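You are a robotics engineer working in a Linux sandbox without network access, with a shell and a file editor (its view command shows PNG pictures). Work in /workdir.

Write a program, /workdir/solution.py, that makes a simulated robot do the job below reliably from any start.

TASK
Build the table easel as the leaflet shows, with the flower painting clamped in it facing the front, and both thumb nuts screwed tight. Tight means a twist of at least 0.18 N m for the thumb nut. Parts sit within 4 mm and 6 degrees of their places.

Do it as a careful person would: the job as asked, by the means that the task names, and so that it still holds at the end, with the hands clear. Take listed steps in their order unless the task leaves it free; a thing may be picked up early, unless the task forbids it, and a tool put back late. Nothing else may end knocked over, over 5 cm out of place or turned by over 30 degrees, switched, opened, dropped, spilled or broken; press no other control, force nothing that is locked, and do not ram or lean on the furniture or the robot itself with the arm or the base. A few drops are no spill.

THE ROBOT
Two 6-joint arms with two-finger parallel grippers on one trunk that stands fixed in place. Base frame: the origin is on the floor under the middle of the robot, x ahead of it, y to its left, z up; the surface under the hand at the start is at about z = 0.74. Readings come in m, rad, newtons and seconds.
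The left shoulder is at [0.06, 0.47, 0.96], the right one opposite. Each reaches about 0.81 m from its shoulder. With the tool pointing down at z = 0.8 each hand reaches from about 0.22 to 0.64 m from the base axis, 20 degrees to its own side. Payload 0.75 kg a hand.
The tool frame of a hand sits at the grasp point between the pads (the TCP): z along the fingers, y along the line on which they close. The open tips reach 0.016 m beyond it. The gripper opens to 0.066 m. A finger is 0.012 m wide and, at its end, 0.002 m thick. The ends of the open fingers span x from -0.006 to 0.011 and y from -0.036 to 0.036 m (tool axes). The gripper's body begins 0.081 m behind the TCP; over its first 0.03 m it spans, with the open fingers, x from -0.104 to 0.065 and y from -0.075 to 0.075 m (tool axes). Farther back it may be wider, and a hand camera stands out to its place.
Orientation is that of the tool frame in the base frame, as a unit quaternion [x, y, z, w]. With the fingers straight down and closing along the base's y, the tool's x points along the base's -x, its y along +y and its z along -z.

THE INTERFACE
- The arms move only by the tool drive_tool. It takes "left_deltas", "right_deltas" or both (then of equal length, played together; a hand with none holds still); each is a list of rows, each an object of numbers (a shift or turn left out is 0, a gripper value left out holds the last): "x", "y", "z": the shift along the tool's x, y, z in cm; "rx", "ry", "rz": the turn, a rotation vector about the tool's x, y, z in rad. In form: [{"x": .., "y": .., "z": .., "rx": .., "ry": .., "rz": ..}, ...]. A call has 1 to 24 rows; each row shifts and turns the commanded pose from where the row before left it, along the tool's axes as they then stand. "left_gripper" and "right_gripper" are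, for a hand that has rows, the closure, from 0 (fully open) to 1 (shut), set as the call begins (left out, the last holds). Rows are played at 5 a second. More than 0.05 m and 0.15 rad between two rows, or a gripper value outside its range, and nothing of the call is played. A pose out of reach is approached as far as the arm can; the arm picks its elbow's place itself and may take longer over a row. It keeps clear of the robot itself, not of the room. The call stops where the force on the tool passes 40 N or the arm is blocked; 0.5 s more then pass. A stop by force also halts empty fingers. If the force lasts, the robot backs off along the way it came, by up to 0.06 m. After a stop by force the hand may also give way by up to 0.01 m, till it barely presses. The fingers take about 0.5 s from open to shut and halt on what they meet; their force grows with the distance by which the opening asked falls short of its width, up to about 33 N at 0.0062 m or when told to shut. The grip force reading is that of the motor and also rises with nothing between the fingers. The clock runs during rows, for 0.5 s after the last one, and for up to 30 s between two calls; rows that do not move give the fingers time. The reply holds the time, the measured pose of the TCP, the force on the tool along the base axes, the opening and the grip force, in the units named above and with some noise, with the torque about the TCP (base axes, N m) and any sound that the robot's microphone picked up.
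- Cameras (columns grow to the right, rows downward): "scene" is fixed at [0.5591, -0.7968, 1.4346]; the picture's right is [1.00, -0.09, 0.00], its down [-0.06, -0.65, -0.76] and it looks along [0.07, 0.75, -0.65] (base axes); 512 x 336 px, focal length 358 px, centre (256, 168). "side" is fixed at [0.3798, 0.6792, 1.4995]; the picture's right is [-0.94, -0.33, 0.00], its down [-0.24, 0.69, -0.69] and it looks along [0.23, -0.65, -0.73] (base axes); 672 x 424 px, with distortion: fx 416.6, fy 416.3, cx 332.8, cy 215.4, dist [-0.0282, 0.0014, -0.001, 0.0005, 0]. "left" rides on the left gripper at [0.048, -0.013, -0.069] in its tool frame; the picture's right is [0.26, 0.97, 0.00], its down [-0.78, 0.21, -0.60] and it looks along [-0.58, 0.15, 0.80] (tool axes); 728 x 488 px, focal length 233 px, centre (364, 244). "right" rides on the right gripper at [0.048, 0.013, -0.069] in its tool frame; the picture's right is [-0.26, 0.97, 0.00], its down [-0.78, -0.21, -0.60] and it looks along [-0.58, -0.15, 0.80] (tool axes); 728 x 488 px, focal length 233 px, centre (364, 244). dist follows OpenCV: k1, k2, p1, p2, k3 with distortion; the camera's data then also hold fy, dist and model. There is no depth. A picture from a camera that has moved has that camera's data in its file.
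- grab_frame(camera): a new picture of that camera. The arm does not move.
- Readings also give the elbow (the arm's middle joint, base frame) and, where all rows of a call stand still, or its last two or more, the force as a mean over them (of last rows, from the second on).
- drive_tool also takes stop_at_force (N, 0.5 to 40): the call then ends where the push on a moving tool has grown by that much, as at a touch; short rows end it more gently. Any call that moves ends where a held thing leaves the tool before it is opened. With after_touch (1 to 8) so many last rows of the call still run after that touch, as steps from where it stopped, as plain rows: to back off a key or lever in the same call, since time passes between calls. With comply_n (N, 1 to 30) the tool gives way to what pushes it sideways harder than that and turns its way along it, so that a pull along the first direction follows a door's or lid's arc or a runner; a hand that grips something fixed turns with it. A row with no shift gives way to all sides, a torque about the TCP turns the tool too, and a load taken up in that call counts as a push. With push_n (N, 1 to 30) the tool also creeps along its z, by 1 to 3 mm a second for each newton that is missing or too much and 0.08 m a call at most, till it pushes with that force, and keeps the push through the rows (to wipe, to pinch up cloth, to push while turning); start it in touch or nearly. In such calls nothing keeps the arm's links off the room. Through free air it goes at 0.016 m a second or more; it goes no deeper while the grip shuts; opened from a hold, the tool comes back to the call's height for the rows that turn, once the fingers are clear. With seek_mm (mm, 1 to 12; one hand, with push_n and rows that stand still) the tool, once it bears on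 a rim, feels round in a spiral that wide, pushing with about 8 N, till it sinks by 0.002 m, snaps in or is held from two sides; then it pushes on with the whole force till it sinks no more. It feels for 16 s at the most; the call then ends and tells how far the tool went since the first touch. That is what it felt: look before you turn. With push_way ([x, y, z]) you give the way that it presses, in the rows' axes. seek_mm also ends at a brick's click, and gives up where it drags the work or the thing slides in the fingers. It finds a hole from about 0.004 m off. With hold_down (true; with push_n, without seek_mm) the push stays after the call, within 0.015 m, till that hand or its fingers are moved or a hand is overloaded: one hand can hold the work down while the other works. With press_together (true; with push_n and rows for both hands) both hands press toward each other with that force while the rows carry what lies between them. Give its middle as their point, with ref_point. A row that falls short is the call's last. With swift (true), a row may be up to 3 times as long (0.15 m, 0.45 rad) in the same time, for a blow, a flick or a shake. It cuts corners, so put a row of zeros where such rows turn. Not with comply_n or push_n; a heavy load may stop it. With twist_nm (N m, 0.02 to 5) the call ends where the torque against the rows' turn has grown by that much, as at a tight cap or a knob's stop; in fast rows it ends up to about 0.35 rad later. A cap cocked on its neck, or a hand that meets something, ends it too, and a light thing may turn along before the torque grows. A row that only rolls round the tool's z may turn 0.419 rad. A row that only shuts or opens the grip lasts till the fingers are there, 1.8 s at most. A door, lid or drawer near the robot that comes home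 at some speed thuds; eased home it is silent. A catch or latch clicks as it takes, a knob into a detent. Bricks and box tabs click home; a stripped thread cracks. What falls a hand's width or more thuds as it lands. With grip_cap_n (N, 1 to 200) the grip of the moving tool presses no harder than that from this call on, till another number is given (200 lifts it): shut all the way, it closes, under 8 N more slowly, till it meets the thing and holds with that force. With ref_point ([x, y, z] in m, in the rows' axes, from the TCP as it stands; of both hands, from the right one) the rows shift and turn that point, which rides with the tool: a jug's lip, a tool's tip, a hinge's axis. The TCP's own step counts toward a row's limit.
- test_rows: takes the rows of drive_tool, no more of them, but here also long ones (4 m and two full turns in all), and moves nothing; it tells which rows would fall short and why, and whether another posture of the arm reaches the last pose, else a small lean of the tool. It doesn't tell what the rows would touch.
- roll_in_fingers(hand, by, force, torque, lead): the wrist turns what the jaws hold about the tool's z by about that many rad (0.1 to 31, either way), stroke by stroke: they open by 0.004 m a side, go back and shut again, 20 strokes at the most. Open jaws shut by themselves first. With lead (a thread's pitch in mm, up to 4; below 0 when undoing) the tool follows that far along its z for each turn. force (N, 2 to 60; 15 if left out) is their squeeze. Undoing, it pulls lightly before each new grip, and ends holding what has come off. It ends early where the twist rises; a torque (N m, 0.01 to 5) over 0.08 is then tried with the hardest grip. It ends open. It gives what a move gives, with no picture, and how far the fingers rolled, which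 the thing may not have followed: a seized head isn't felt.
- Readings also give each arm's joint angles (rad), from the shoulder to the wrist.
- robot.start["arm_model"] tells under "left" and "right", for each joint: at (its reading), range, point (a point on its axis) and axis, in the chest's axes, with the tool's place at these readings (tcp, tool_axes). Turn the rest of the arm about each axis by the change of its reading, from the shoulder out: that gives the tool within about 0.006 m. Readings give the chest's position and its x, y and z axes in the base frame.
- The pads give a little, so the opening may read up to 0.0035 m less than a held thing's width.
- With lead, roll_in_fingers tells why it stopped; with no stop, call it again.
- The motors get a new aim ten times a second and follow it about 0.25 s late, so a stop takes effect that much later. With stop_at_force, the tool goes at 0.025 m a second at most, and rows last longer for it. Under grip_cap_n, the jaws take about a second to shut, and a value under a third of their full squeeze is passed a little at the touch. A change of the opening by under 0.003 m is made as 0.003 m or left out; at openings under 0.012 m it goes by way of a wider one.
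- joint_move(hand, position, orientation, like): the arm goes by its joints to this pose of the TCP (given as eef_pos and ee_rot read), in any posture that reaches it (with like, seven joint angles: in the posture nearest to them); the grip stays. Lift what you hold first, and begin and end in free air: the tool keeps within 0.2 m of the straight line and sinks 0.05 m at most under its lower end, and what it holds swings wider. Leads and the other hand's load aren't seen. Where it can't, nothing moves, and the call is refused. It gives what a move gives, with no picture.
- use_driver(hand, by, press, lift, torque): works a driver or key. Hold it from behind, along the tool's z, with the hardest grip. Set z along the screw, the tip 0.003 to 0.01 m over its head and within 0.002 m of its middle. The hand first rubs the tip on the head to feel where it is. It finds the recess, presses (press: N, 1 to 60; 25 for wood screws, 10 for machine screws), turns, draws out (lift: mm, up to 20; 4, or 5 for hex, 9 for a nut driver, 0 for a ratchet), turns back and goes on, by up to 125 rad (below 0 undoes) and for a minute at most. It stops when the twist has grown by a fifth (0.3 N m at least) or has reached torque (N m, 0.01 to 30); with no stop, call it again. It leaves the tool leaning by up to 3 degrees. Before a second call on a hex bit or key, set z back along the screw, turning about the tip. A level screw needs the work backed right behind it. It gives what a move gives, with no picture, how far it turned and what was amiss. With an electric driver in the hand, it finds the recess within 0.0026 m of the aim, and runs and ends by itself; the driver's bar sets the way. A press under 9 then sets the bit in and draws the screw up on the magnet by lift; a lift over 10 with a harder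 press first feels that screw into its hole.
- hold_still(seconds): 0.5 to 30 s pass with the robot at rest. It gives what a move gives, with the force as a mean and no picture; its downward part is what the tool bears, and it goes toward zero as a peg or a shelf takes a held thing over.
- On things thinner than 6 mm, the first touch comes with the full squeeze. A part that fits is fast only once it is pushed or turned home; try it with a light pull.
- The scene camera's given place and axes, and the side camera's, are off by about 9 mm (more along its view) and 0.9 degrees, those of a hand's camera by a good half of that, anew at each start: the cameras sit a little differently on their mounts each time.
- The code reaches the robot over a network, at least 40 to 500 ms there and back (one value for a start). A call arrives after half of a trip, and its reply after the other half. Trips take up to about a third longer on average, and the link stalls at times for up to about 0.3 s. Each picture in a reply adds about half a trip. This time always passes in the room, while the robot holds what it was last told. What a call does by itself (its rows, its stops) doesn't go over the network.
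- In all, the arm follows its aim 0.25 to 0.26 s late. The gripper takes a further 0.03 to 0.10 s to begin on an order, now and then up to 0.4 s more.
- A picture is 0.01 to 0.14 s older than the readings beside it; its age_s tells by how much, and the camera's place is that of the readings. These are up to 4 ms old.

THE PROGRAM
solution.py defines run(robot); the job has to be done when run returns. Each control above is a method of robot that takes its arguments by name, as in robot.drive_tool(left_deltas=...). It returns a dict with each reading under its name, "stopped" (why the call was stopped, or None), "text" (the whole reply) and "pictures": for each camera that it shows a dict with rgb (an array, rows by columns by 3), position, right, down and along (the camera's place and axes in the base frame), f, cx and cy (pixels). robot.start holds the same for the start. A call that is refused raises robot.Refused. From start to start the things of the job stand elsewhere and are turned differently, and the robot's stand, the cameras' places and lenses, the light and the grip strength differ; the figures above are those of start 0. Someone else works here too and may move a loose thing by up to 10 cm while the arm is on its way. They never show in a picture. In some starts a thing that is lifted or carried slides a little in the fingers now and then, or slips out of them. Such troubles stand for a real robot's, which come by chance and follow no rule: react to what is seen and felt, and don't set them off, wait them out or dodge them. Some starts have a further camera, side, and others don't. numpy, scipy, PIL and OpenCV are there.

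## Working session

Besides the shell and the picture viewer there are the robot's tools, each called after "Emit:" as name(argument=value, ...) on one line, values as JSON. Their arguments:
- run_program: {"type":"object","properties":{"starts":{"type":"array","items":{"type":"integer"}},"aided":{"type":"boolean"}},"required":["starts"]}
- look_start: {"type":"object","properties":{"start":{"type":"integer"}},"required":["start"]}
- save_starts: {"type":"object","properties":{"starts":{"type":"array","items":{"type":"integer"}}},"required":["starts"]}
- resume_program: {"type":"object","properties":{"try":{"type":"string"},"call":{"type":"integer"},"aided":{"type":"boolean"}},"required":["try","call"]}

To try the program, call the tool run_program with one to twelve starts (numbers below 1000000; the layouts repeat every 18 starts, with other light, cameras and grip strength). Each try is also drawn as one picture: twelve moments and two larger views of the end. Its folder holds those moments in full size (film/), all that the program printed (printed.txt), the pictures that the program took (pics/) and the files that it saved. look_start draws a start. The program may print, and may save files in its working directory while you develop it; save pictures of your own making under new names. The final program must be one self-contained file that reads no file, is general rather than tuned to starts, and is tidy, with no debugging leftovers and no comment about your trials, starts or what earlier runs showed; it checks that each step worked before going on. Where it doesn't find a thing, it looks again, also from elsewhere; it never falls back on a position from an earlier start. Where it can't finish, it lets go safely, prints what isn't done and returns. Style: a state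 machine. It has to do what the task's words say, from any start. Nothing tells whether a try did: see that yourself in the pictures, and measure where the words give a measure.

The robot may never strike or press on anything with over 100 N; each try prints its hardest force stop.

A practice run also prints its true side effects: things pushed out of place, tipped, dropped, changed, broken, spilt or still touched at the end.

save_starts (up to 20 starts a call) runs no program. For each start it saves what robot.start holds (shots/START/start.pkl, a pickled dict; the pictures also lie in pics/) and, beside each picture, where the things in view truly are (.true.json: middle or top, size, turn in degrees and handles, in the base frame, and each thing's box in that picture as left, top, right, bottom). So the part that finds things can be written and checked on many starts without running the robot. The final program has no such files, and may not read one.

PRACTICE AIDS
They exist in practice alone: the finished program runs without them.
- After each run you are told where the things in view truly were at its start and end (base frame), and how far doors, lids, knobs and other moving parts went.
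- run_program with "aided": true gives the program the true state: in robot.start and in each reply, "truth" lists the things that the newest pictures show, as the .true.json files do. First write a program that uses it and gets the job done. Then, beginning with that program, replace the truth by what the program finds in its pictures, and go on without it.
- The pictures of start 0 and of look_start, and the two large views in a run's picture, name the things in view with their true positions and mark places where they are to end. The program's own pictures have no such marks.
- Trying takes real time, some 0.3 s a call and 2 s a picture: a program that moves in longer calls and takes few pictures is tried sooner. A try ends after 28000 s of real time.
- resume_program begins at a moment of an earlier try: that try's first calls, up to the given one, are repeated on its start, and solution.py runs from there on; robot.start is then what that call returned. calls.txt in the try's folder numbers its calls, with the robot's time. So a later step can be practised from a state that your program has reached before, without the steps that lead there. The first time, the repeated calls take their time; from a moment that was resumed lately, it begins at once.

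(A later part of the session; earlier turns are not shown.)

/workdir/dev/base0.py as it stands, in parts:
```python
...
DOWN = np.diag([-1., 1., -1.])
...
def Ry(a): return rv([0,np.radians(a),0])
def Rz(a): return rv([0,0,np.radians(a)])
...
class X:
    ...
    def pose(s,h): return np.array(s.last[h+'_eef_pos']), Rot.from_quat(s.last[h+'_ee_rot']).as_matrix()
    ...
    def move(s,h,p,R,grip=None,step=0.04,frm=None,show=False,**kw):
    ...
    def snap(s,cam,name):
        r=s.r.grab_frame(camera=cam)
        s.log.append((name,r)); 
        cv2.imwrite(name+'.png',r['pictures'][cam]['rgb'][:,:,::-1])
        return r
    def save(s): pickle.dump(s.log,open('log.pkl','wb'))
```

```bash
cd /workdir && ls -R runs/002_start7 && head -c 1500 runs/002_start7/printed.txt; cat runs/002_start7/calls.txt | cut -c1-200
```

```text
runs/002_start7:
a0.png
a1.png
a2.png
a3.png
a4.png
calls.txt
film
film.png
log.pkl
pics
printed.txt
solution.py

runs/002_start7/film:
00_0s.png
01_0s.png
02_6s.png
03_6s.png
04_6s.png
05_6s.png
06_12s.png
07_12s.png
08_12s.png
09_12s.png
10_12s.png
11_12s.png

runs/002_start7/pics:
000_left.json
000_left.png
000_right.json
000_right.png
000_scene.json
000_scene.png
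000_side.json
000_side.png
003_left.json
003_left.png
006_left.json
006_left.png
008_left.json
008_left.png
010_left.json
010_left.png
013_left.json
013_left.png
/workdir/runs/002_start7 ['.link', 'solution.py', 'printed.txt', 'pics'] ['Refused', 'start']
[{'name': 'easel upright', 'centre': [0.437, -0.217, 0.763], 'size': [0.022, 0.014, 0.255], 'yaw': -179.0, 'tilt': 90, 'foot_top_z': [0.756, 0.77]}, {'name': 'stop pin', 'centre': [0.34, -0.133, 0.767], 'size': [0.013, 0.013, 0.034], 'yaw': 177.0, 'tilt': 0, 'foot_top_z': [0.75, 0.784]}, {'name': 'easel upright', 'centre': [0.501, -0.216, 0.763], 'size': [0.022, 0.014, 0.255], 'yaw': -179.0, 'tilt': 90, 'foot_top_z': [0.756, 0.77]}, {'name': 'stop pin', 'centre': [0.556, -0.184, 0.757], 'size': [0.013, 0.013, 0.034], 'yaw': 32.0, 'tilt': 0, 'foot_top_z': [0.74, 0.774]}, {'name': 'easel ledge', 'centre': [0.349, 0.332, 0.761], 'size': [0.21, 0.051, 0.026], 'yaw': -91.0, 'tilt': 0, 'foot_top_z': [0.748, 0.774]}, {'name': 'flower painting', 'centre': [0.545, 0.328, 0.808], 'size': [0.17, 0.015, 0.12], 'yaw': -91.0, 'tilt': 0, 'foot_top_z': [0.748, 0.868]}, {'name': 'canvas clamp', 'centre': [0.43, 0.331, 0.757], 'size': [0.166, 0.051, 0.018], 'yaw': -91.0, 'tilt': 0, 'foot_top_z': [0.748, 0.766]}, {'name': 'head rail', 'centre': [0.496, 0.329, 0.755], 'size': [0.166, 0.022, 0.014], 'yaw': -91.0, 'tilt': 0, 'foot_top_z': [0.748, 0.762]}, {'name': 'thumb nut', 'centre': [0.382, -0.23, 0.756], 'size': [0.029, 0.029, 0.017], 'yaw': 49.0, 'tilt': 0, 'foot_top_z': [0.748, 0.765]}, {'name': 'thumb nut', 'centre': [0.381, -0.357, 0.756], 'size': [0.029, 0.029, 0.017], 'yaw': -18.0, 'tilt': 0, '1 1.8 s drive_tool
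2 4.1 s drive_tool
3 4.2 s grab_frame
4 6.1 s drive_tool
5 6.2 s grab_frame
6 7.5 s drive_tool
7 7.7 s grab_frame
8 8.8 s drive_tool
9 9.0 s grab_frame
10 11.6 s drive_tool
11 11.8 s grab_frame
```

View /workdir/runs/002_start7/film.png

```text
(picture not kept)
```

```bash
cd /workdir && python3 -c "
import cv2,numpy as np
ims=[cv2.imread(f'runs/002_start7/a{i}.png')[::-1,::-1] for i in (0,1,2,3)]
cv2.imwrite('v/a.png',np.vstack([np.hstack(ims[:2]),np.hstack(ims[2:])]))
"
```

```text
(no output)
```

View /workdir/v/a.png

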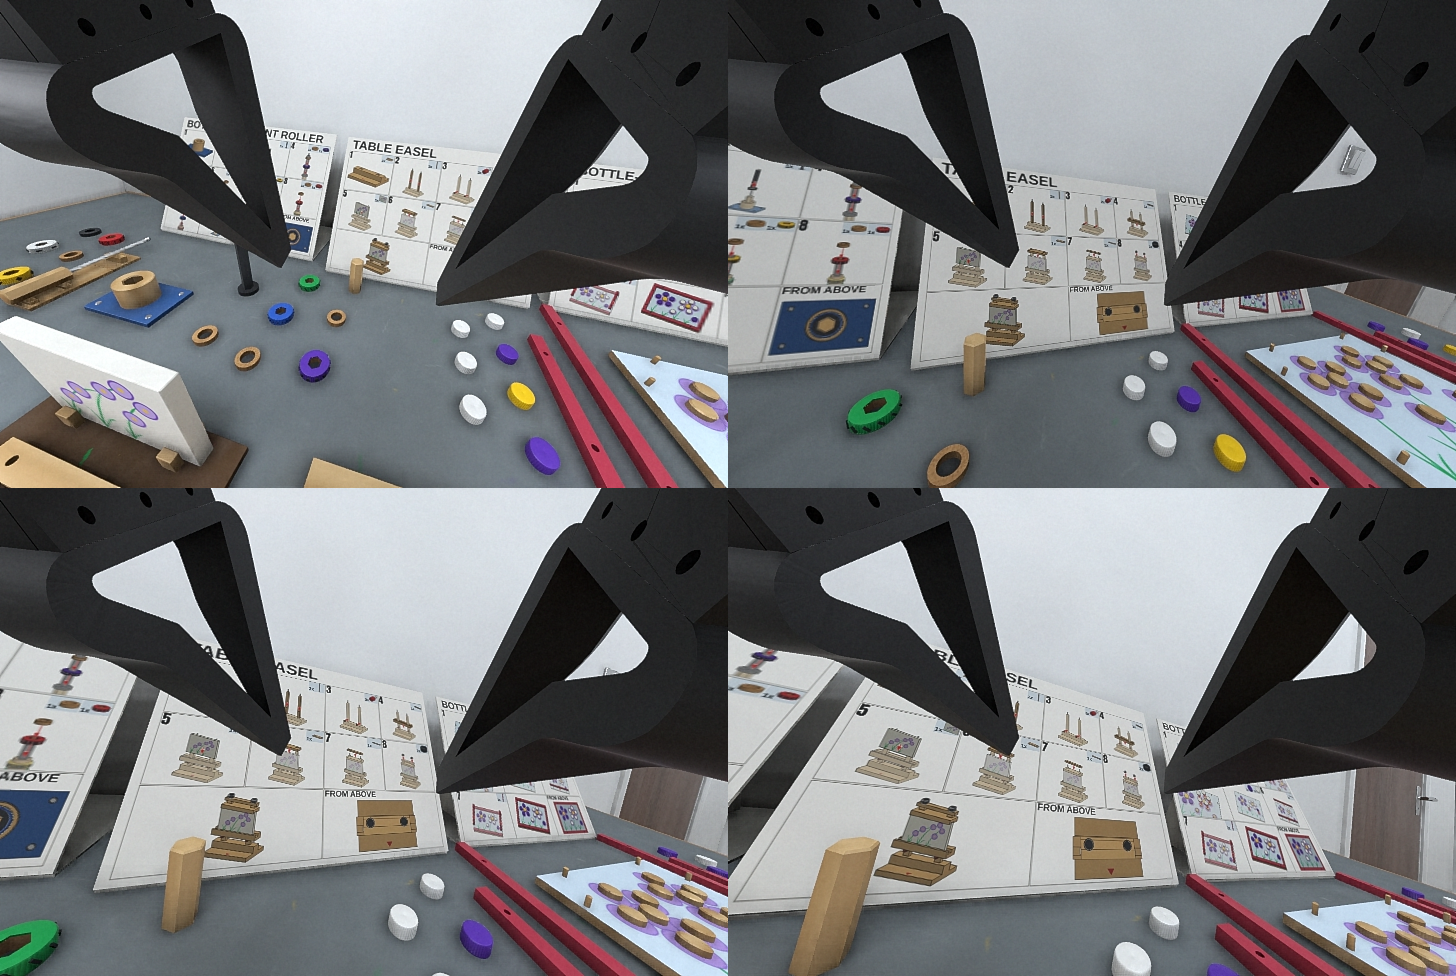

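```bash
cd /workdir && cat > dev/kin.py <<'EOF'
import numpy as np
from scipy.spatial.transform import Rotation as Rot
def rv(v): return Rot.from_rotvec(v).as_matrix()
def lg(R): return Rot.from_matrix(R).as_rotvec()
class Kin:
    def __init__(s, m, chest=(0,0,0.96)):
        k=[0,1,3,4,5,6]
        s.at=np.array(m['at'])[k]; s.rng=np.array(m['range'])[k]
        s.pt=np.array(m['point'])[k]+chest; s.ax=np.array(m['axis'])[k]; s.ax/=np.linalg.norm(s.ax,axis=1)[:,None]
        s.p=np.array(m['tcp'])+chest; s.R=Rot.from_matrix(np.array(m['tool_axes']).T).as_matrix()
    def fk(s,q):
        R=np.eye(3);t=np.zeros(3);P=[];A=[]
        for i in range(6):
            P.append(R@s.pt[i]+t);A.append(R@s.ax[i])
            r=rv(s.ax[i]*(q[i]-s.at[i])); t=t+R@(s.pt[i]-r@s.pt[i]); R=R@r
        p=R@s.p+t;P=np.array(P);A=np.array(A)
        return p,R@s.R,np.vstack([np.cross(A,p-P).T,A.T]),P
    def ik(s,p,R,q=None,n=60):
        q=np.array(s.at if q is None else q,float)
        for _ in range(n):
            a,B,J,_=s.fk(q); e=np.r_[p-a,0.2*lg(R@B.T)]; J=J.copy();J[3:]*=0.2
            if np.linalg.norm(e)<1e-5:break
            d=np.linalg.solve(J.T@J+1e-5*np.eye(6),J.T@e); d*=min(1,0.3/np.abs(d).max())
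            q=np.clip(q+d,s.rng[:,0],s.rng[:,1])
        return q,np.linalg.norm(e)
EOF
cat > dev/e1.py <<'EOF'
def run(robot):
    x=X(robot)
    x.move('right',[0.35,-0.4,1.05],DOWN)
    i=0
    for p,R in [([0.72,0.14,1.0],Rz(-25)@Ry(-75)@DOWN),([0.78,0.17,0.98],Rz(-20)@Ry(-85)@DOWN),([0.79,0.2,0.96],Rz(-20)@Ry(-95)@DOWN),([0.79,0.2,0.96],Rz(-20)@Ry(-90)@DOWN@Rz(90)),([0.76,0.1,0.96],Rz(-28)@Ry(-90)@DOWN@Rz(90)),
       ([0.76,0.1,0.96],Rz(-28)@Ry(-90)@DOWN@Rz(0)),([0.72,0.05,0.96],Rz(-32)@Ry(-90)@DOWN@Rz(0)),([0.72,0.05,0.96],Rz(-32)@Ry(-90)@DOWN@Rz(-80)),([0.76,0.1,0.96],Rz(-28)@Ry(-90)@DOWN@Rz(-80)),([0.74,0.1,0.87],Rz(-28)@Ry(-80)@DOWN@Rz(-80))]:
        x.move('left',p,R); x.snap('left','a%d'%i); i+=1
    x.move('left',[0.5,0.2,1.05],DOWN)
    x.move('left',[0.4,0.4,1.05],DOWN)
    for p,R in [([0.70,-0.05,1.0],Rz(30)@Ry(-75)@DOWN),([0.75,-0.08,0.97],Rz(30)@Ry(-88)@DOWN),([0.75,-0.08,0.96],Rz(30)@Ry(-90)@DOWN@Rz(-80)),([0.75,-0.08,0.96],Rz(30)@Ry(-90)@DOWN@Rz(80)),([0.73,-0.06,0.88],Rz(30)@Ry(-80)@DOWN@Rz(80))]:
        x.move('right',p,R); x.snap('right','a%d'%i); i+=1
    x.save()
EOF
cat dev/base0.py dev/e1.py > solution.py
```

```text
(no output)
```

Emit:
run_program(starts=[7])

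```text
start 7: the program ran to its end; ended at 42 s after 33 calls; force stops 0; side effects: none; picture: runs/004_start7/film.png
truly, at the start (base frame, m): easel upright middle [0.437, -0.217, 0.763], turned -179.0 degrees; stop pin middle [0.34, -0.133, 0.767], turned 177.0 degrees; easel upright middle [0.501, -0.216, 0.763], turned -179.0 degrees; stop pin middle [0.556, -0.184, 0.757], turned 32.0 degrees; easel ledge middle [0.349, 0.332, 0.761], turned -91.0 degrees; flower painting middle [0.545, 0.328, 0.808], turned -91.0 degrees; canvas clamp middle [0.43, 0.331, 0.757], turned -91.0 degrees; head rail middle [0.496, 0.329, 0.755], turned -91.0 degrees; thumb nut middle [0.382, -0.23, 0.756], turned 49.0 degrees; thumb nut middle [0.381, -0.357, 0.756], turned -18.0 degrees; upright board middle [0.429, -0.217, 0.754], turned -89.0 degrees; easel base middle [0.494, 0.045, 0.765], turned -90.0 degrees; rail board middle [0.44, 0.33, 0.754], turned -91.0 degrees; violet bottle cap middle [0.631, -0.084, 0.746], turned -21.0 degrees; white bottle cap middle [0.659, -0.019, 0.746], turned 77.0 degrees
truly, at the end (base frame, m): easel upright middle [0.437, -0.217, 0.763], turned -179.0 degrees; stop pin middle [0.34, -0.133, 0.767], turned 177.0 degrees; easel upright middle [0.501, -0.216, 0.763], turned -179.0 degrees; stop pin middle [0.556, -0.184, 0.757], turned 32.0 degrees; easel ledge middle [0.349, 0.332, 0.761], turned -91.0 degrees; flower painting middle [0.545, 0.328, 0.808], turned -91.0 degrees; canvas clamp middle [0.43, 0.331, 0.757], turned -91.0 degrees; head rail middle [0.496, 0.329, 0.755], turned -91.0 degrees; thumb nut middle [0.382, -0.23, 0.756], turned 49.0 degrees; thumb nut middle [0.381, -0.357, 0.756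], turned -18.0 degrees; yellow bottle cap middle [0.694, -0.085, 0.746], turned -99.0 degrees; violet bottle cap middle [0.758, -0.087, 0.746], turned 7.0 degrees; white bottle cap middle [0.723, -0.02, 0.746], turned -132.0 degrees; short frame bar middle [0.709, -0.142, 0.747], turned -1.0 degrees; white bottle cap middle [0.659, -0.019, 0.746], turned 77.0 degrees; violet bottle cap middle [0.631, -0.084, 0.746], turned -21.0 degrees
right t 2.0 to [ 0.35 -0.4   1.05] err [ 1.7  1.9 -1.6] [ 0.4584  0.2292 -0.1146] F [2.5, 1.8, 1.4] op 0.066 None []
left t 5.1 to [0.72 0.14 1.  ] err [-0.7  0.1 -4.6] [0.1915 1.1944 0.0481] F [-1.6, 3.1, 3.4] op 0.066 None []
left t 6.3 to [0.78 0.17 0.98] err [-58.4 -30.7  15.4] [ 3.8161 10.054  -4.8699] F [-1.6, 1.6, 2.5] op 0.066 None []
left t 7.4 to [0.79 0.2  0.96] err [-67.7 -60.8  34.6] [ 7.7727 19.0228 -5.3441] F [-1.6, 1.6, 2.2] op 0.066 None []
left t 10.9 to [0.79 0.2  0.96] err [-67.1 -57.5  34.3] [ 7.2185 19.3753 -5.1213] F [-4.9, 3.4, 0.6] op 0.066 None []
left t 12.4 to [0.76 0.1  0.96] err [-75.7 -54.   32.8] [ 7.9534 19.0382 -5.1304] F [-5.3, 2.9, 0.6] op 0.066 None []
left t 15.9 to [0.76 0.1  0.96] err [-75.  -54.1  33.7] [ 8.2468 18.5968 -5.2481] F [-3.3, 2.0, -0.2] op 0.066 None []
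left t 17.2 to [0.72 0.05 0.96] err [-79.3 -54.1  23.2] [ 8.6885 19.6499 -5.0447] F [4.6, -6.5, -0.7] op 0.066 None []
left t 20.6 to [0.72 0.05 0.96] err [-78.9 -53.1  23.2] [ 8.9323 19.6834 -5.1448] F [3.2, -1.9, -0.4] op 0.066 None []
left t 21.9 to [0.76 0.1  0.96] err [-74.2 -52.6  33.1] [ 7.6326 19.0383 -4.6702] F [-6.2, 4.7, -0.1] op 0.066 None []
left t 23.5 to [0.74 0.1  0.87] err [-98.9 -36.8  31.4] [ 7.9924 19.5865 -4.5403] F [4.8, -3.8, -1.4] op 0.066 None []
left t 25.8 to [0.5  0.2  1.05] err [ 56.9 -97.6  -8.5] [-23.934   -6.6225  20.6809] F [-1.0, -0.3, 0.1] op 0.066 None []
left t 27.9 to [0.4  0.4  1.05] err [   3.6 -165.2  -98.2] [-23.8014  -6.5018  20.5505] F [2.0, -1.7, 0.6] op 0.066 None []
right t 31.3 to [ 0.7  -0.05  1.  ] err [-0.7 -2.6 -2.7] [ 0.213   0.9617 -0.1299] F [-3.5, -4.7, 0.8] op 0.066 None []
right t 32.6 to [ 0.75 -0.08  0.97] err [-32.2  20.   15.3] [-4.0487  8.3468  0.3117] F [-1.8, -3.0, 2.9] op 0.066 None []
right t 35.7 to [ 0.75 -0.08  0.96] err [-32.6  20.3  20.3] [-3.1758  7.8847  0.2659] F [1.7, 0.0, 0.3] op 0.066 None []
right t 40.0 to [ 0.75 -0.08  0.96] err [-30.7  19.7  16. ] [-39.0043 -12.3611   3.0329] F [-2.6, 0.1, 2.2] op 0.066 None []
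right t 41.5 to [ 0.73 -0.06  0.88] err [-12.3 -31.2  28.4] [-38.1265 -12.9968   3.2315] F [-0.9, -0.3, 0.9] op 0.066 None []
```

```bash
cd /workdir && python3 -c "
import cv2,numpy as np
ims=[cv2.imread(f'runs/004_start7/a{i}.png')[::-1,::-1] for i in (1,3,7,11,12,14)]
cv2.imwrite('v/a.png',np.vstack([np.hstack(ims[:2]),np.hstack(ims[2:4]),np.hstack(ims[4:])]))
"
```

```text
(no output)
```

View /workdir/v/a.png

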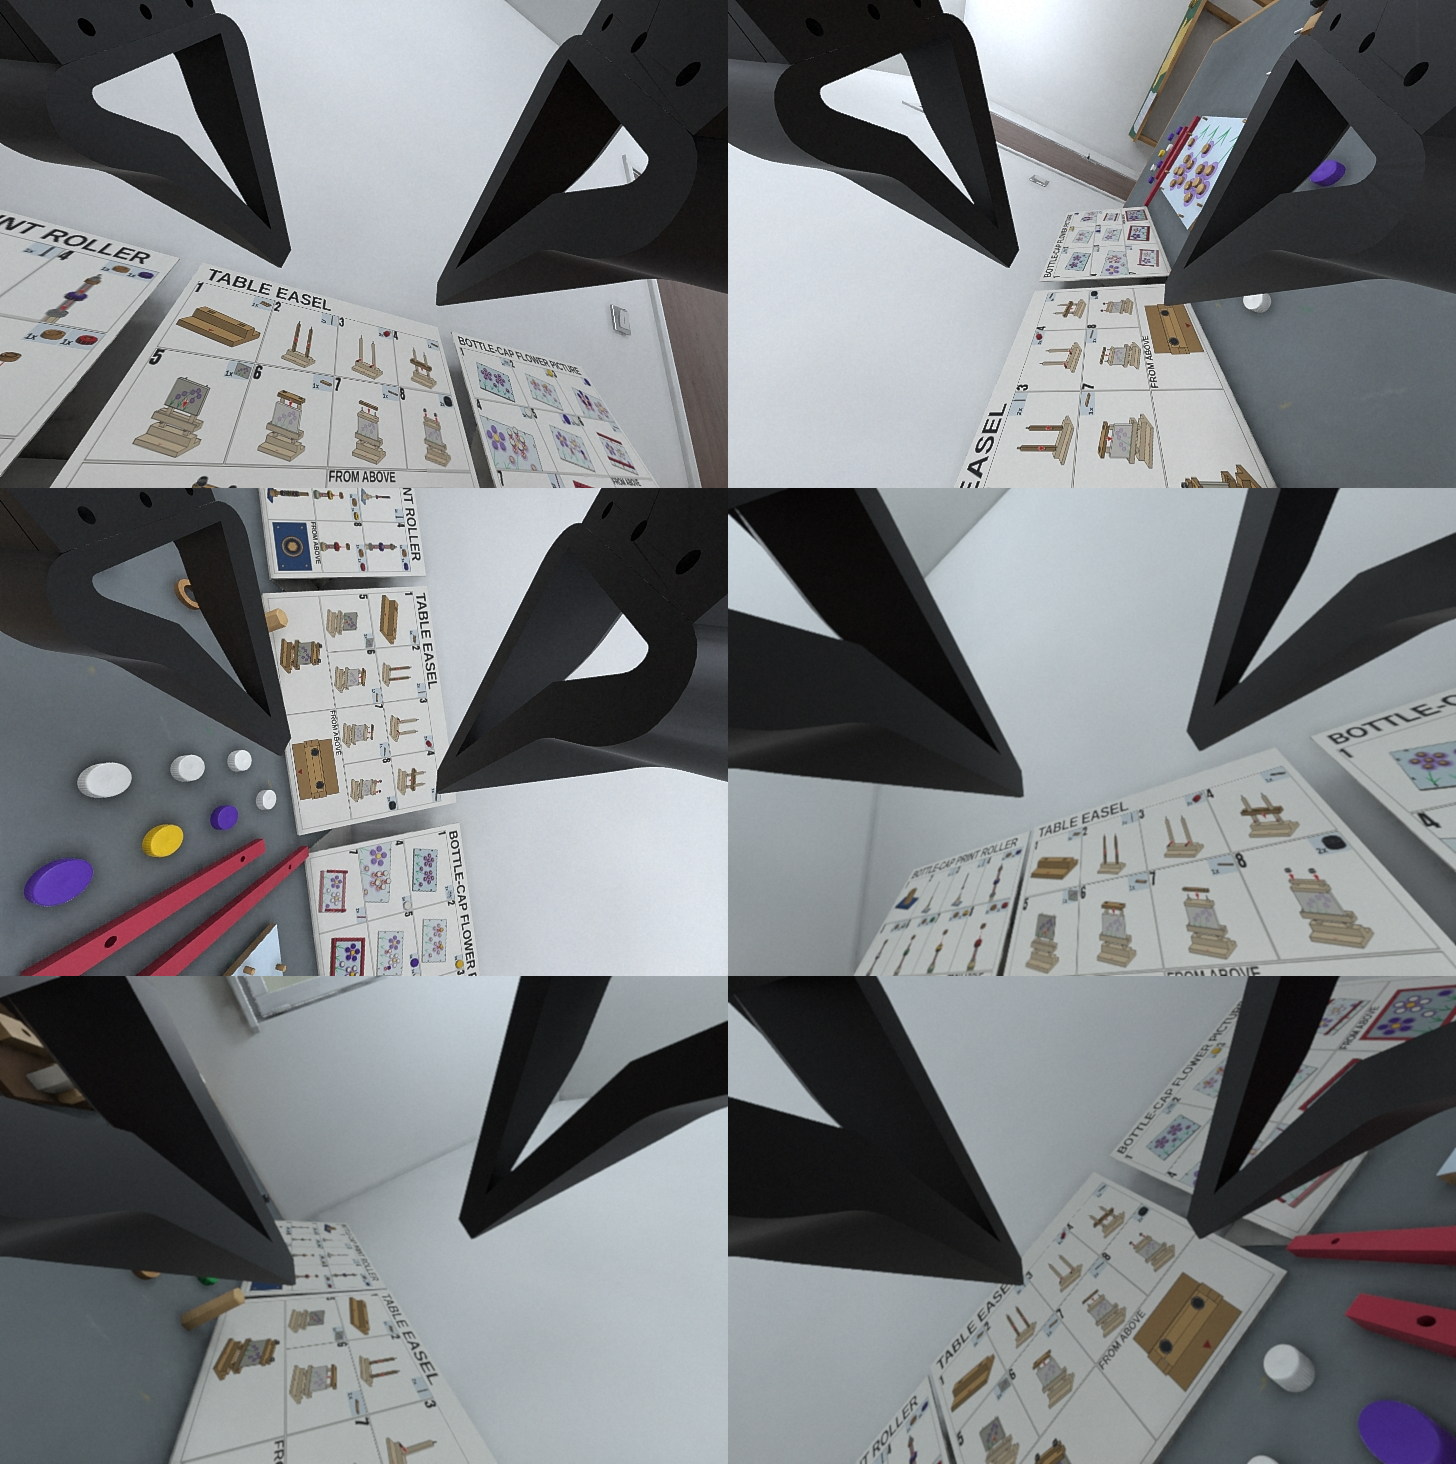

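```bash
cd /workdir && python3 -c "
import pickle,numpy as np
from scipy.spatial.transform import Rotation as Rot
np.set_printoptions(precision=4,suppress=True,linewidth=200)
for i in range(18):
    s=pickle.load(open(f'shots/{i}/start.pkl','rb'))
    for h in ('left','right'):
        c=s['pictures'][h];R=Rot.from_quat(s[h+'_ee_rot']).as_matrix();p=np.array(s[h+'_eef_pos'])
        print(i,h[0],R.T@(c['position']-p),R.T@c['right'],R.T@c['along'],c['f'],c['rgb'].shape[:2],c.get('dist',''))
    for h in ('side',):
        c=s['pictures'][h]; print('      side',c['position'],c['f'],c['rgb'].shape[:2],c.get('dist',''),c.get('model'), s['pictures']['scene'].get('dist'))
"
python3 -c "
import cv2,numpy as np
a=cv2.imread('/workdir/runs/004_start7/a1.png')[::-1,::-1]
b=cv2.imread('/workdir/runs/004_start7/a11.png')[::-1,::-1]
c=cv2.imread('/workdir/runs/002_start7/a3.png')[::-1,::-1]
A=cv2.resize(a[270:488,110:470],None,fx=4,fy=4,interpolation=cv2.INTER_CUBIC)
B=cv2.resize(b[270:488,300:660],None,fx=4,fy=4,interpolation=cv2.INTER_CUBIC)
cv2.imwrite('/workdir/v/a.png',A);cv2.imwrite('/workdir/v/b.png',B)
cv2.imwrite('/workdir/v/c.png',cv2.resize(c[295:410,130:440],None,fx=4,fy=4,interpolation=cv2.INTER_CUBIC))
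"
```

```text
0 l [ 0.0478 -0.012  -0.0698] [0.2557 0.9668 0.0002] [-0.5776  0.1526  0.8019] 233.3 (488, 728) 
0 r [ 0.0481  0.012  -0.0688] [-0.2574  0.9664 -0.001 ] [-0.5784 -0.1532  0.8013] 233.3 (488, 728) 
      side [0.3798 0.6792 1.4995] 416.6 (424, 672) [-0.0282  0.0014 -0.001   0.0005  0.    ] radial None
1 l [ 0.0479 -0.012  -0.0699] [ 0.2543  0.9671 -0.0001] [-0.5772  0.1519  0.8024] 233.3 (488, 728) 
1 r [ 0.0479  0.012  -0.0691] [-0.2571  0.9664  0.0008] [-0.5775 -0.1542  0.8017] 233.3 (488, 728) 
      side [ 0.4304 -0.5195  1.7569] 358.6 (424, 672) [-0.0282  0.0014 -0.001   0.0005  0.    ] radial None
2 l [ 0.0474 -0.013  -0.0701] [ 0.256   0.9667 -0.0004] [-0.5768  0.1531  0.8024] 233.3 (488, 728) 
2 r [ 0.0479  0.0136 -0.069 ] [-0.2565  0.9665 -0.0017] [-0.5766 -0.1517  0.8028] 233.3 (488, 728) 
      side [0.3128 0.5262 1.6511] 413.0 (424, 672) [-0.0282  0.0014 -0.001   0.0005  0.    ] radial None
3 l [ 0.0478 -0.0131 -0.0699] [0.2568 0.9665 0.0001] [-0.5778  0.1534  0.8017] 233.3 (488, 728) 
3 r [ 0.0478  0.0138 -0.069 ] [-0.2561  0.9666  0.0002] [-0.5772 -0.1531  0.8021] 233.3 (488, 728) 
      side [0.1595 0.6159 1.7622] 526.1 (424, 672) [-0.0282  0.0014 -0.001   0.0005  0.    ] radial None
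4 l [ 0.0481 -0.0133 -0.07  ] [0.2547 0.967  0.0008] [-0.577   0.1515  0.8025] 233.3 (488, 728) 
4 r [ 0.047   0.0133 -0.0688] [-0.2583  0.966   0.0012] [-0.5767 -0.1553  0.8022] 233.3 (488, 728) 
      side [0.3426 0.7633 1.4369] 448.6 (424, 672) [-0.0282  0.0014 -0.001   0.0005  0.    ] radial None
5 l [ 0.0479 -0.013  -0.07  ] [0.2565 0.9665 0.0001] [-0.5776  0.1533  0.8018] 233.3 (488, 728) 
5 r [ 0.0471  0.013  -0.0693] [-0.2553  0.9669  0.0001] [-0.5765 -0.1524  0.8027] 233.3 (488, 728) 
      side [-0.3041  0.9965  2.0196] 554.8 (424, 672) [-0.0282  0.0014 -0.001   0.0005  0.    ] radial None
6 l [ 0.0479 -0.0121 -0.07  ] [0.2559 0.9667 0.0005] [-0.5771  0.1523  0.8024] 233.3 (488, 728) 
6 r [ 0.0483  0.0118 -0.0688] [-0.2569  0.9664 -0.0001] [-0.5776 -0.1536  0.8018] 233.3 (488, 728) 
      side [ 0.358  -0.5742  1.5994] 439.6 (424, 672) [-0.0282  0.0014 -0.001   0.0005  0.    ] radial None
7 l [ 0.0482 -0.0118 -0.0698] [0.2566 0.9666 0.0009] [-0.5763  0.1523  0.8029] 233.3 (488, 728) 
7 r [ 0.0479  0.0113 -0.0686] [-0.2557  0.9668 -0.0011] [-0.576  -0.1515  0.8032] 233.3 (488, 728) 
      side [ 0.2654 -0.7806  1.8936] 554.8 (424, 672) [-0.0282  0.0014 -0.001   0.0005  0.    ] radial None
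8 l [ 0.0485 -0.0122 -0.07  ] [0.2567 0.9665 0.0019] [-0.5771  0.1517  0.8025] 233.3 (488, 728) 
8 r [ 0.047   0.012  -0.0686] [-0.2565  0.9665  0.0012] [-0.576  -0.1539  0.8027] 233.3 (488, 728) 
      side [0.1529 0.4503 1.6634] 423.6 (424, 672) [-0.0282  0.0014 -0.001   0.0005  0.    ] radial None
9 l [ 0.0478 -0.0133 -0.0701] [0.257  0.9664 0.001 ] [-0.5767  0.1525  0.8025] 233.3 (488, 728) 
9 r [ 0.0473  0.0135 -0.0685] [-0.256   0.9667 -0.0003] [-0.577  -0.1525  0.8025] 233.3 (488, 728) 
      side [-0.0995 -0.9944  2.0404] 554.8 (424, 672) [-0.0282  0.0014 -0.001   0.0005  0.    ] radial None
10 l [ 0.0477 -0.0132 -0.0697] [0.2573 0.9664 0.0001] [-0.5764  0.1534  0.8026] 233.3 (488, 728) 
10 r [ 0.0481  0.0136 -0.0693] [-0.2553  0.9669  0.001 ] [-0.5761 -0.153   0.803 ] 233.3 (488, 728) 
      side [0.3418 0.5076 1.6862] 399.2 (424, 672) [-0.0282  0.0014 -0.001   0.0005  0.    ] radial None
11 l [ 0.048  -0.0128 -0.0697] [0.2565 0.9666 0.0025] [-0.5782  0.1513  0.8017] 233.3 (488, 728) 
11 r [ 0.0467  0.0126 -0.0689] [-0.2551  0.9669  0.0012] [-0.5775 -0.1534  0.8018] 233.3 (488, 728) 
      side [-0.1742 -1.0739  2.0772] 554.8 (424, 672) [-0.0282  0.0014 -0.001   0.0005  0.    ] radial None
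12 l [ 0.0478 -0.013  -0.0697] [0.2578 0.9662 0.0001] [-0.5758  0.1536  0.8029] 233.3 (488, 728) 
12 r [ 0.0471  0.0129 -0.0689] [-0.2564  0.9666 -0.002 ] [-0.577  -0.1515  0.8025] 233.3 (488, 728) 
      side [0.4483 0.6509 1.64  ] 416.3 (424, 672) [-0.0282  0.0014 -0.001   0.0005  0.    ] radial None
13 l [ 0.0478 -0.012  -0.0699] [0.2569 0.9664 0.0005] [-0.5769  0.1528  0.8024] 233.3 (488, 728) 
13 r [ 0.0481  0.0116 -0.0687] [-0.2557  0.9667  0.0018] [-0.5762 -0.1539  0.8028] 233.3 (488, 728) 
      side [ 0.4932 -0.7261  1.5301] 405.0 (424, 672) [-0.0282  0.0014 -0.001   0.0005  0.    ] radial None
14 l [ 0.0479 -0.0134 -0.0701] [0.2547 0.967  0.0011] [-0.5763  0.1509  0.8032] 233.3 (488, 728) 
14 r [ 0.0475  0.014  -0.0692] [-0.2566  0.9665  0.0011] [-0.5752 -0.1537  0.8034] 233.3 (488, 728) 
      side [0.4216 0.9113 1.6142] 554.8 (424, 672) [-0.0282  0.0014 -0.001   0.0005  0.    ] radial None
15 l [ 0.0463 -0.0131 -0.0684] [ 0.2571  0.9664 -0.0003] [-0.5761  0.1536  0.8028] 233.3 (488, 728) 
15 r [ 0.0471  0.0135 -0.0688] [-0.2554  0.9668  0.0011] [-0.5767 -0.1533  0.8025] 233.3 (488, 728) 
      side [ 0.3737 -0.7173  1.5264] 435.1 (424, 672) [-0.0282  0.0014 -0.001   0.0005  0.    ] radial None
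16 l [ 0.0474 -0.0122 -0.0697] [0.2587 0.9659 0.0006] [-0.5773  0.1542  0.8018] 233.3 (488, 728) 
16 r [ 0.0486  0.0121 -0.0692] [-0.2547  0.9671 -0.    ] [-0.5778 -0.1523  0.8019] 233.3 (488, 728) 
      side [ 0.5665 -0.872   1.4056] 425.4 (424, 672) [-0.0282  0.0014 -0.001   0.0005  0.    ] radial None
17 l [ 0.0478 -0.0124 -0.0698] [ 0.2563  0.9665 -0.0007] [-0.5789  0.154   0.8007] 233.3 (488, 728) 
17 r [ 0.0481  0.0121 -0.0689] [-0.2567  0.9666 -0.0017] [-0.5781 -0.152   0.8017] 233.3 (488, 728) 
      side [ 0.3019 -0.5147  1.6381] 422.7 (424, 672) [-0.0282  0.0014 -0.001   0.0005  0.    ] radial None
```

View /workdir/v/a.png

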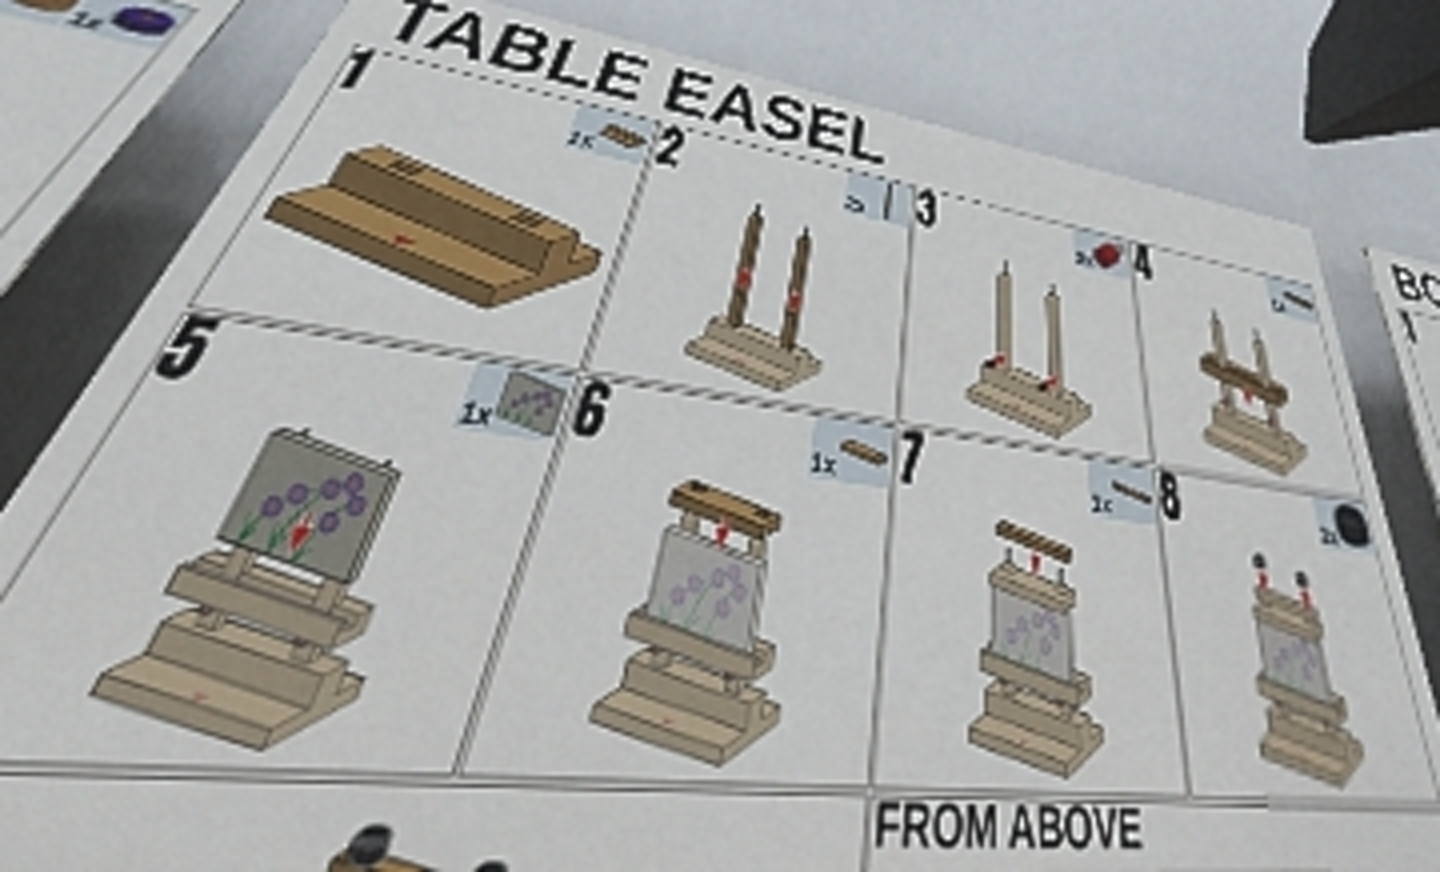

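View /workdir/v/c.png

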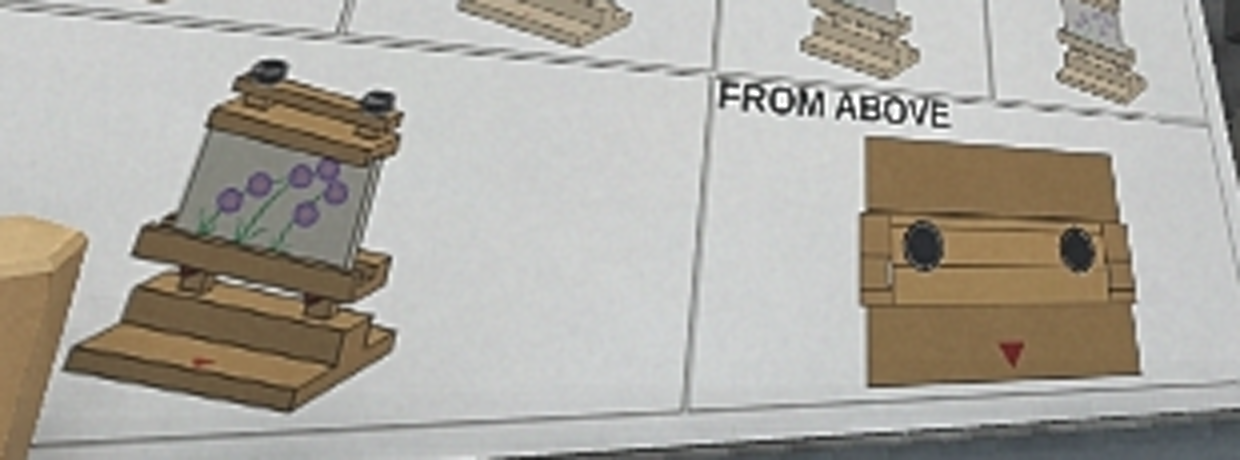

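```bash
cd /workdir && cat runs/004_start7/pics/000_right.json; echo; ls runs/004_start7/pics; python3 -c "
import pickle,numpy as np,cv2
L=pickle.load(open('runs/004_start7/log.pkl','rb'))
for n,r in L[9:12]:
    for c,p in r['pictures'].items(): print(n,c,{a:(b if a!='rgb' else b.shape) for a,b in p.items()}, r['taken'], r['text'])
ims=[cv2.resize(cv2.imread(f'shots/{i}/pics/000_{h}.png'),None,fx=0.35,fy=0.35,interpolation=cv2.INTER_AREA) for i in range(18) for h in('left','right')]
cv2.imwrite('v/a.png',np.vstack([np.hstack(ims[r*6:r*6+6]) for r in range(6)]))
"
```

```text
{"position": [0.2737, -0.1348, 1.0713], "right": [0.2517, 0.9676, -0.0199], "down": [0.7855, -0.1923, 0.5882], "along": [0.5653, -0.1637, -0.8084], "f": 233.3, "cx": 364.0, "cy": 244.0, "age_s": 0.032}
000_left.json
000_left.png
000_right.json
000_right.png
000_scene.json
000_scene.png
000_side.json
000_side.png
004_left.json
004_left.png
006_left.json
006_left.png
008_left.json
008_left.png
011_left.json
011_left.png
013_left.json
013_left.png
015_left.json
015_left.png
018_left.json
018_left.png
020_left.json
020_left.png
023_left.json
023_left.png
025_left.json
025_left.png
030_right.json
030_right.png
032_right.json
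032_right.png
035_right.json
035_right.png
037_right.json
037_right.png
040_right.json
040_right.png
a9 left {'position': array([0.5671, 0.054 , 0.9444]), 'right': array([-0.5037,  0.1644, -0.8481]), 'down': array([-0.0317,  0.9776,  0.2084]), 'along': array([ 0.8634,  0.1319, -0.4872]), 'f': 233.3, 'cx': 364.0, 'cy': 244.0, 'age_s': 0.041, 'rgb': (488, 728, 3)}  taken
a10 right {'position': array([ 0.6239, -0.0821,  0.9699]), 'right': array([-0.4186,  0.8706,  0.2584]), 'down': array([-0.2079, -0.3688,  0.906 ]), 'along': array([0.884 , 0.3256, 0.3353]), 'f': 233.3, 'cx': 364.0, 'cy': 244.0, 'age_s': 0.043, 'rgb': (488, 728, 3)}  taken
a11 right {'position': array([ 0.6447, -0.0887,  0.9511]), 'right': array([-0.4423,  0.8588,  0.2587]), 'down': array([-0.2668, -0.4013,  0.8762]), 'along': array([0.8563, 0.3185, 0.4067]), 'f': 233.3, 'cx': 364.0, 'cy': 244.0, 'age_s': 0.04, 'rgb': (488, 728, 3)}  taken
```

View /workdir/v/a.png

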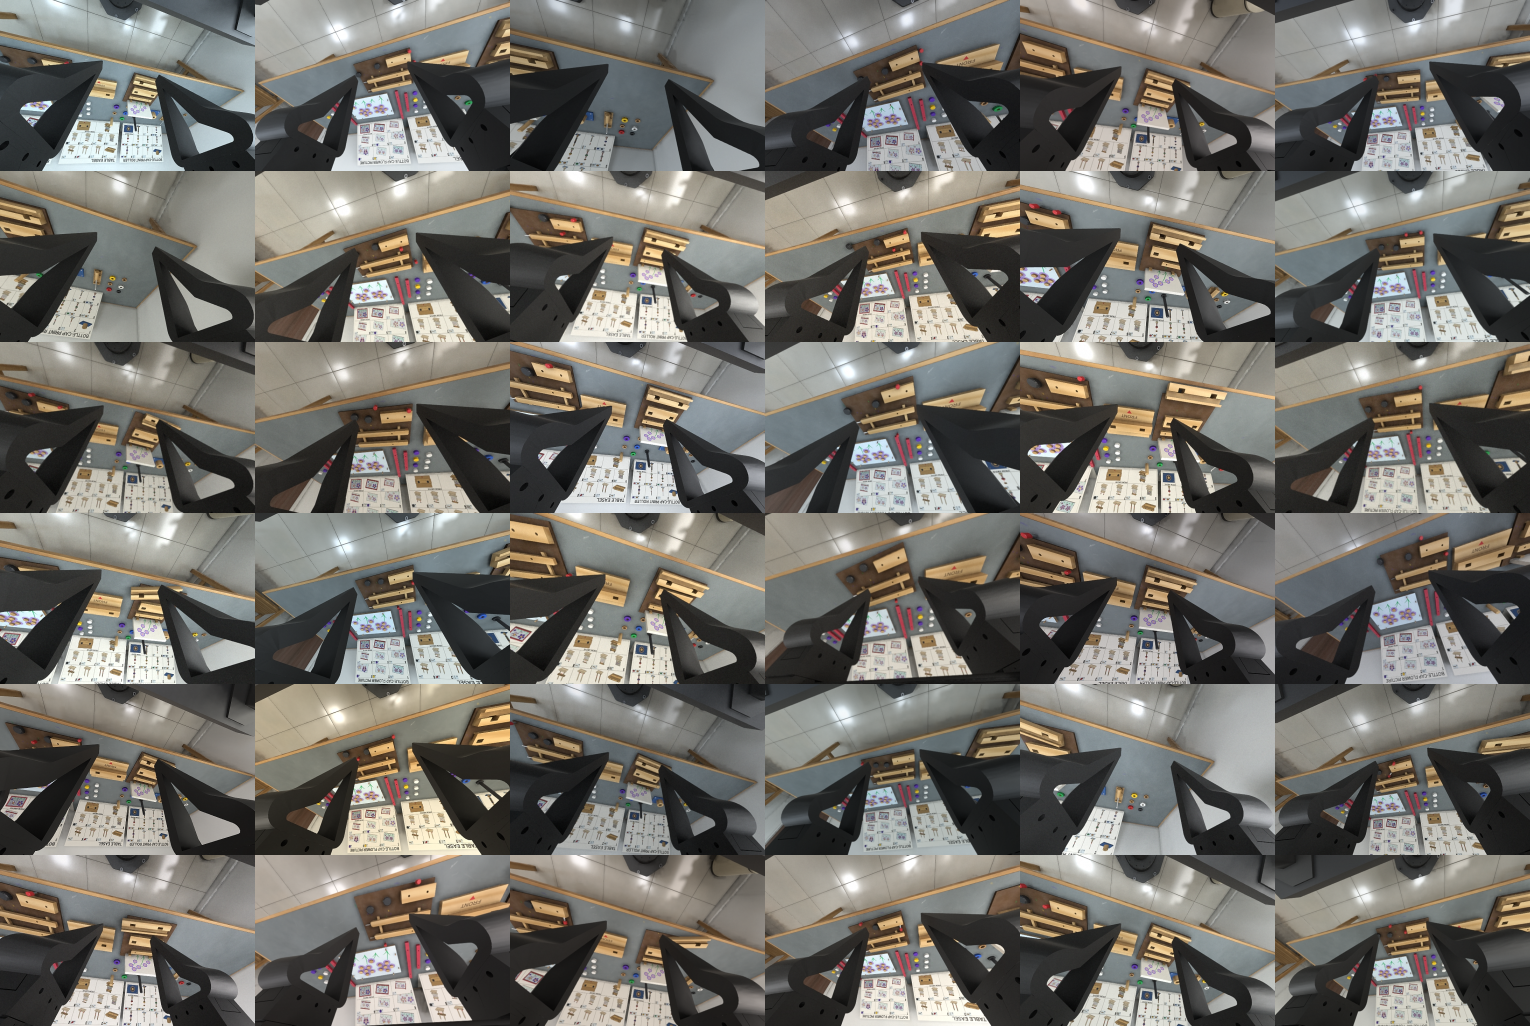

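```bash
cd /workdir && cat > dev/e1.py <<'EOF'
def run(robot):
    x=X(robot)
    i=0
    def go(h,p,R):
        nonlocal i
        x.move(h,p,R,frm=x.pose(h))
        r=x.snap(h,'a%d'%i); r['reading']=x.last; i+=1
    go('left',[0.35,0.45,1.05],DOWN)
    # upright board
    for p,R in [([0.45,-0.22,0.92],DOWN),([0.33,-0.135,0.83],DOWN),([0.31,-0.135,0.80],Ry(-40)@DOWN),([0.37,-0.25,0.81],DOWN),([0.35,-0.23,0.78],Ry(-45)@DOWN),([0.47,-0.32,0.83],DOWN),([0.47,-0.12,0.84],DOWN),
                ([0.47,-0.22,0.86],Rz(90)@DOWN),([0.47,-0.37,0.80],Rz(90)@Ry(-45)@DOWN),([0.47,-0.05,0.88],Rz(60)@DOWN),([0.5,0.0,0.85],Rz(60)@Ry(-20)@DOWN),([0.45,0.03,0.88],Rz(20)@Ry(-30)@DOWN),([0.35,-0.35,1.05],DOWN)]:
        go('right',p,R)
    for p,R in [([0.45,0.33,0.96],DOWN),([0.36,0.33,0.85],DOWN),([0.36,0.39,0.82],DOWN),([0.44,0.39,0.83],DOWN),([0.44,0.27,0.83],DOWN),([0.30,0.33,0.82],Ry(-40)@DOWN),([0.35,0.47,0.9],Rz(-90)@Ry(-30)@DOWN),([0.38,0.47,0.79],Rz(-90)@Ry(-55)@DOWN),([0.46,0.47,0.79],Rz(-90)@Ry(-55)@DOWN),([0.53,0.47,0.85],Rz(-90)@Ry(-35)@DOWN),
       ([0.53,0.33,0.97],Rz(-90)@DOWN),([0.5,0.1,0.95],Rz(-45)@DOWN),([0.49,0.1,0.83],Rz(-30)@DOWN),([0.49,0.16,0.82],Rz(-90)@Ry(-35)@DOWN),([0.42,0.12,0.83],Rz(-30)@Ry(-45)@DOWN),([0.4,0.3,1.05],DOWN)]:
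        go('left',p,R)
    x.save()
EOF
cat dev/base0.py dev/e1.py > solution.py
```

```text
(no output)
```

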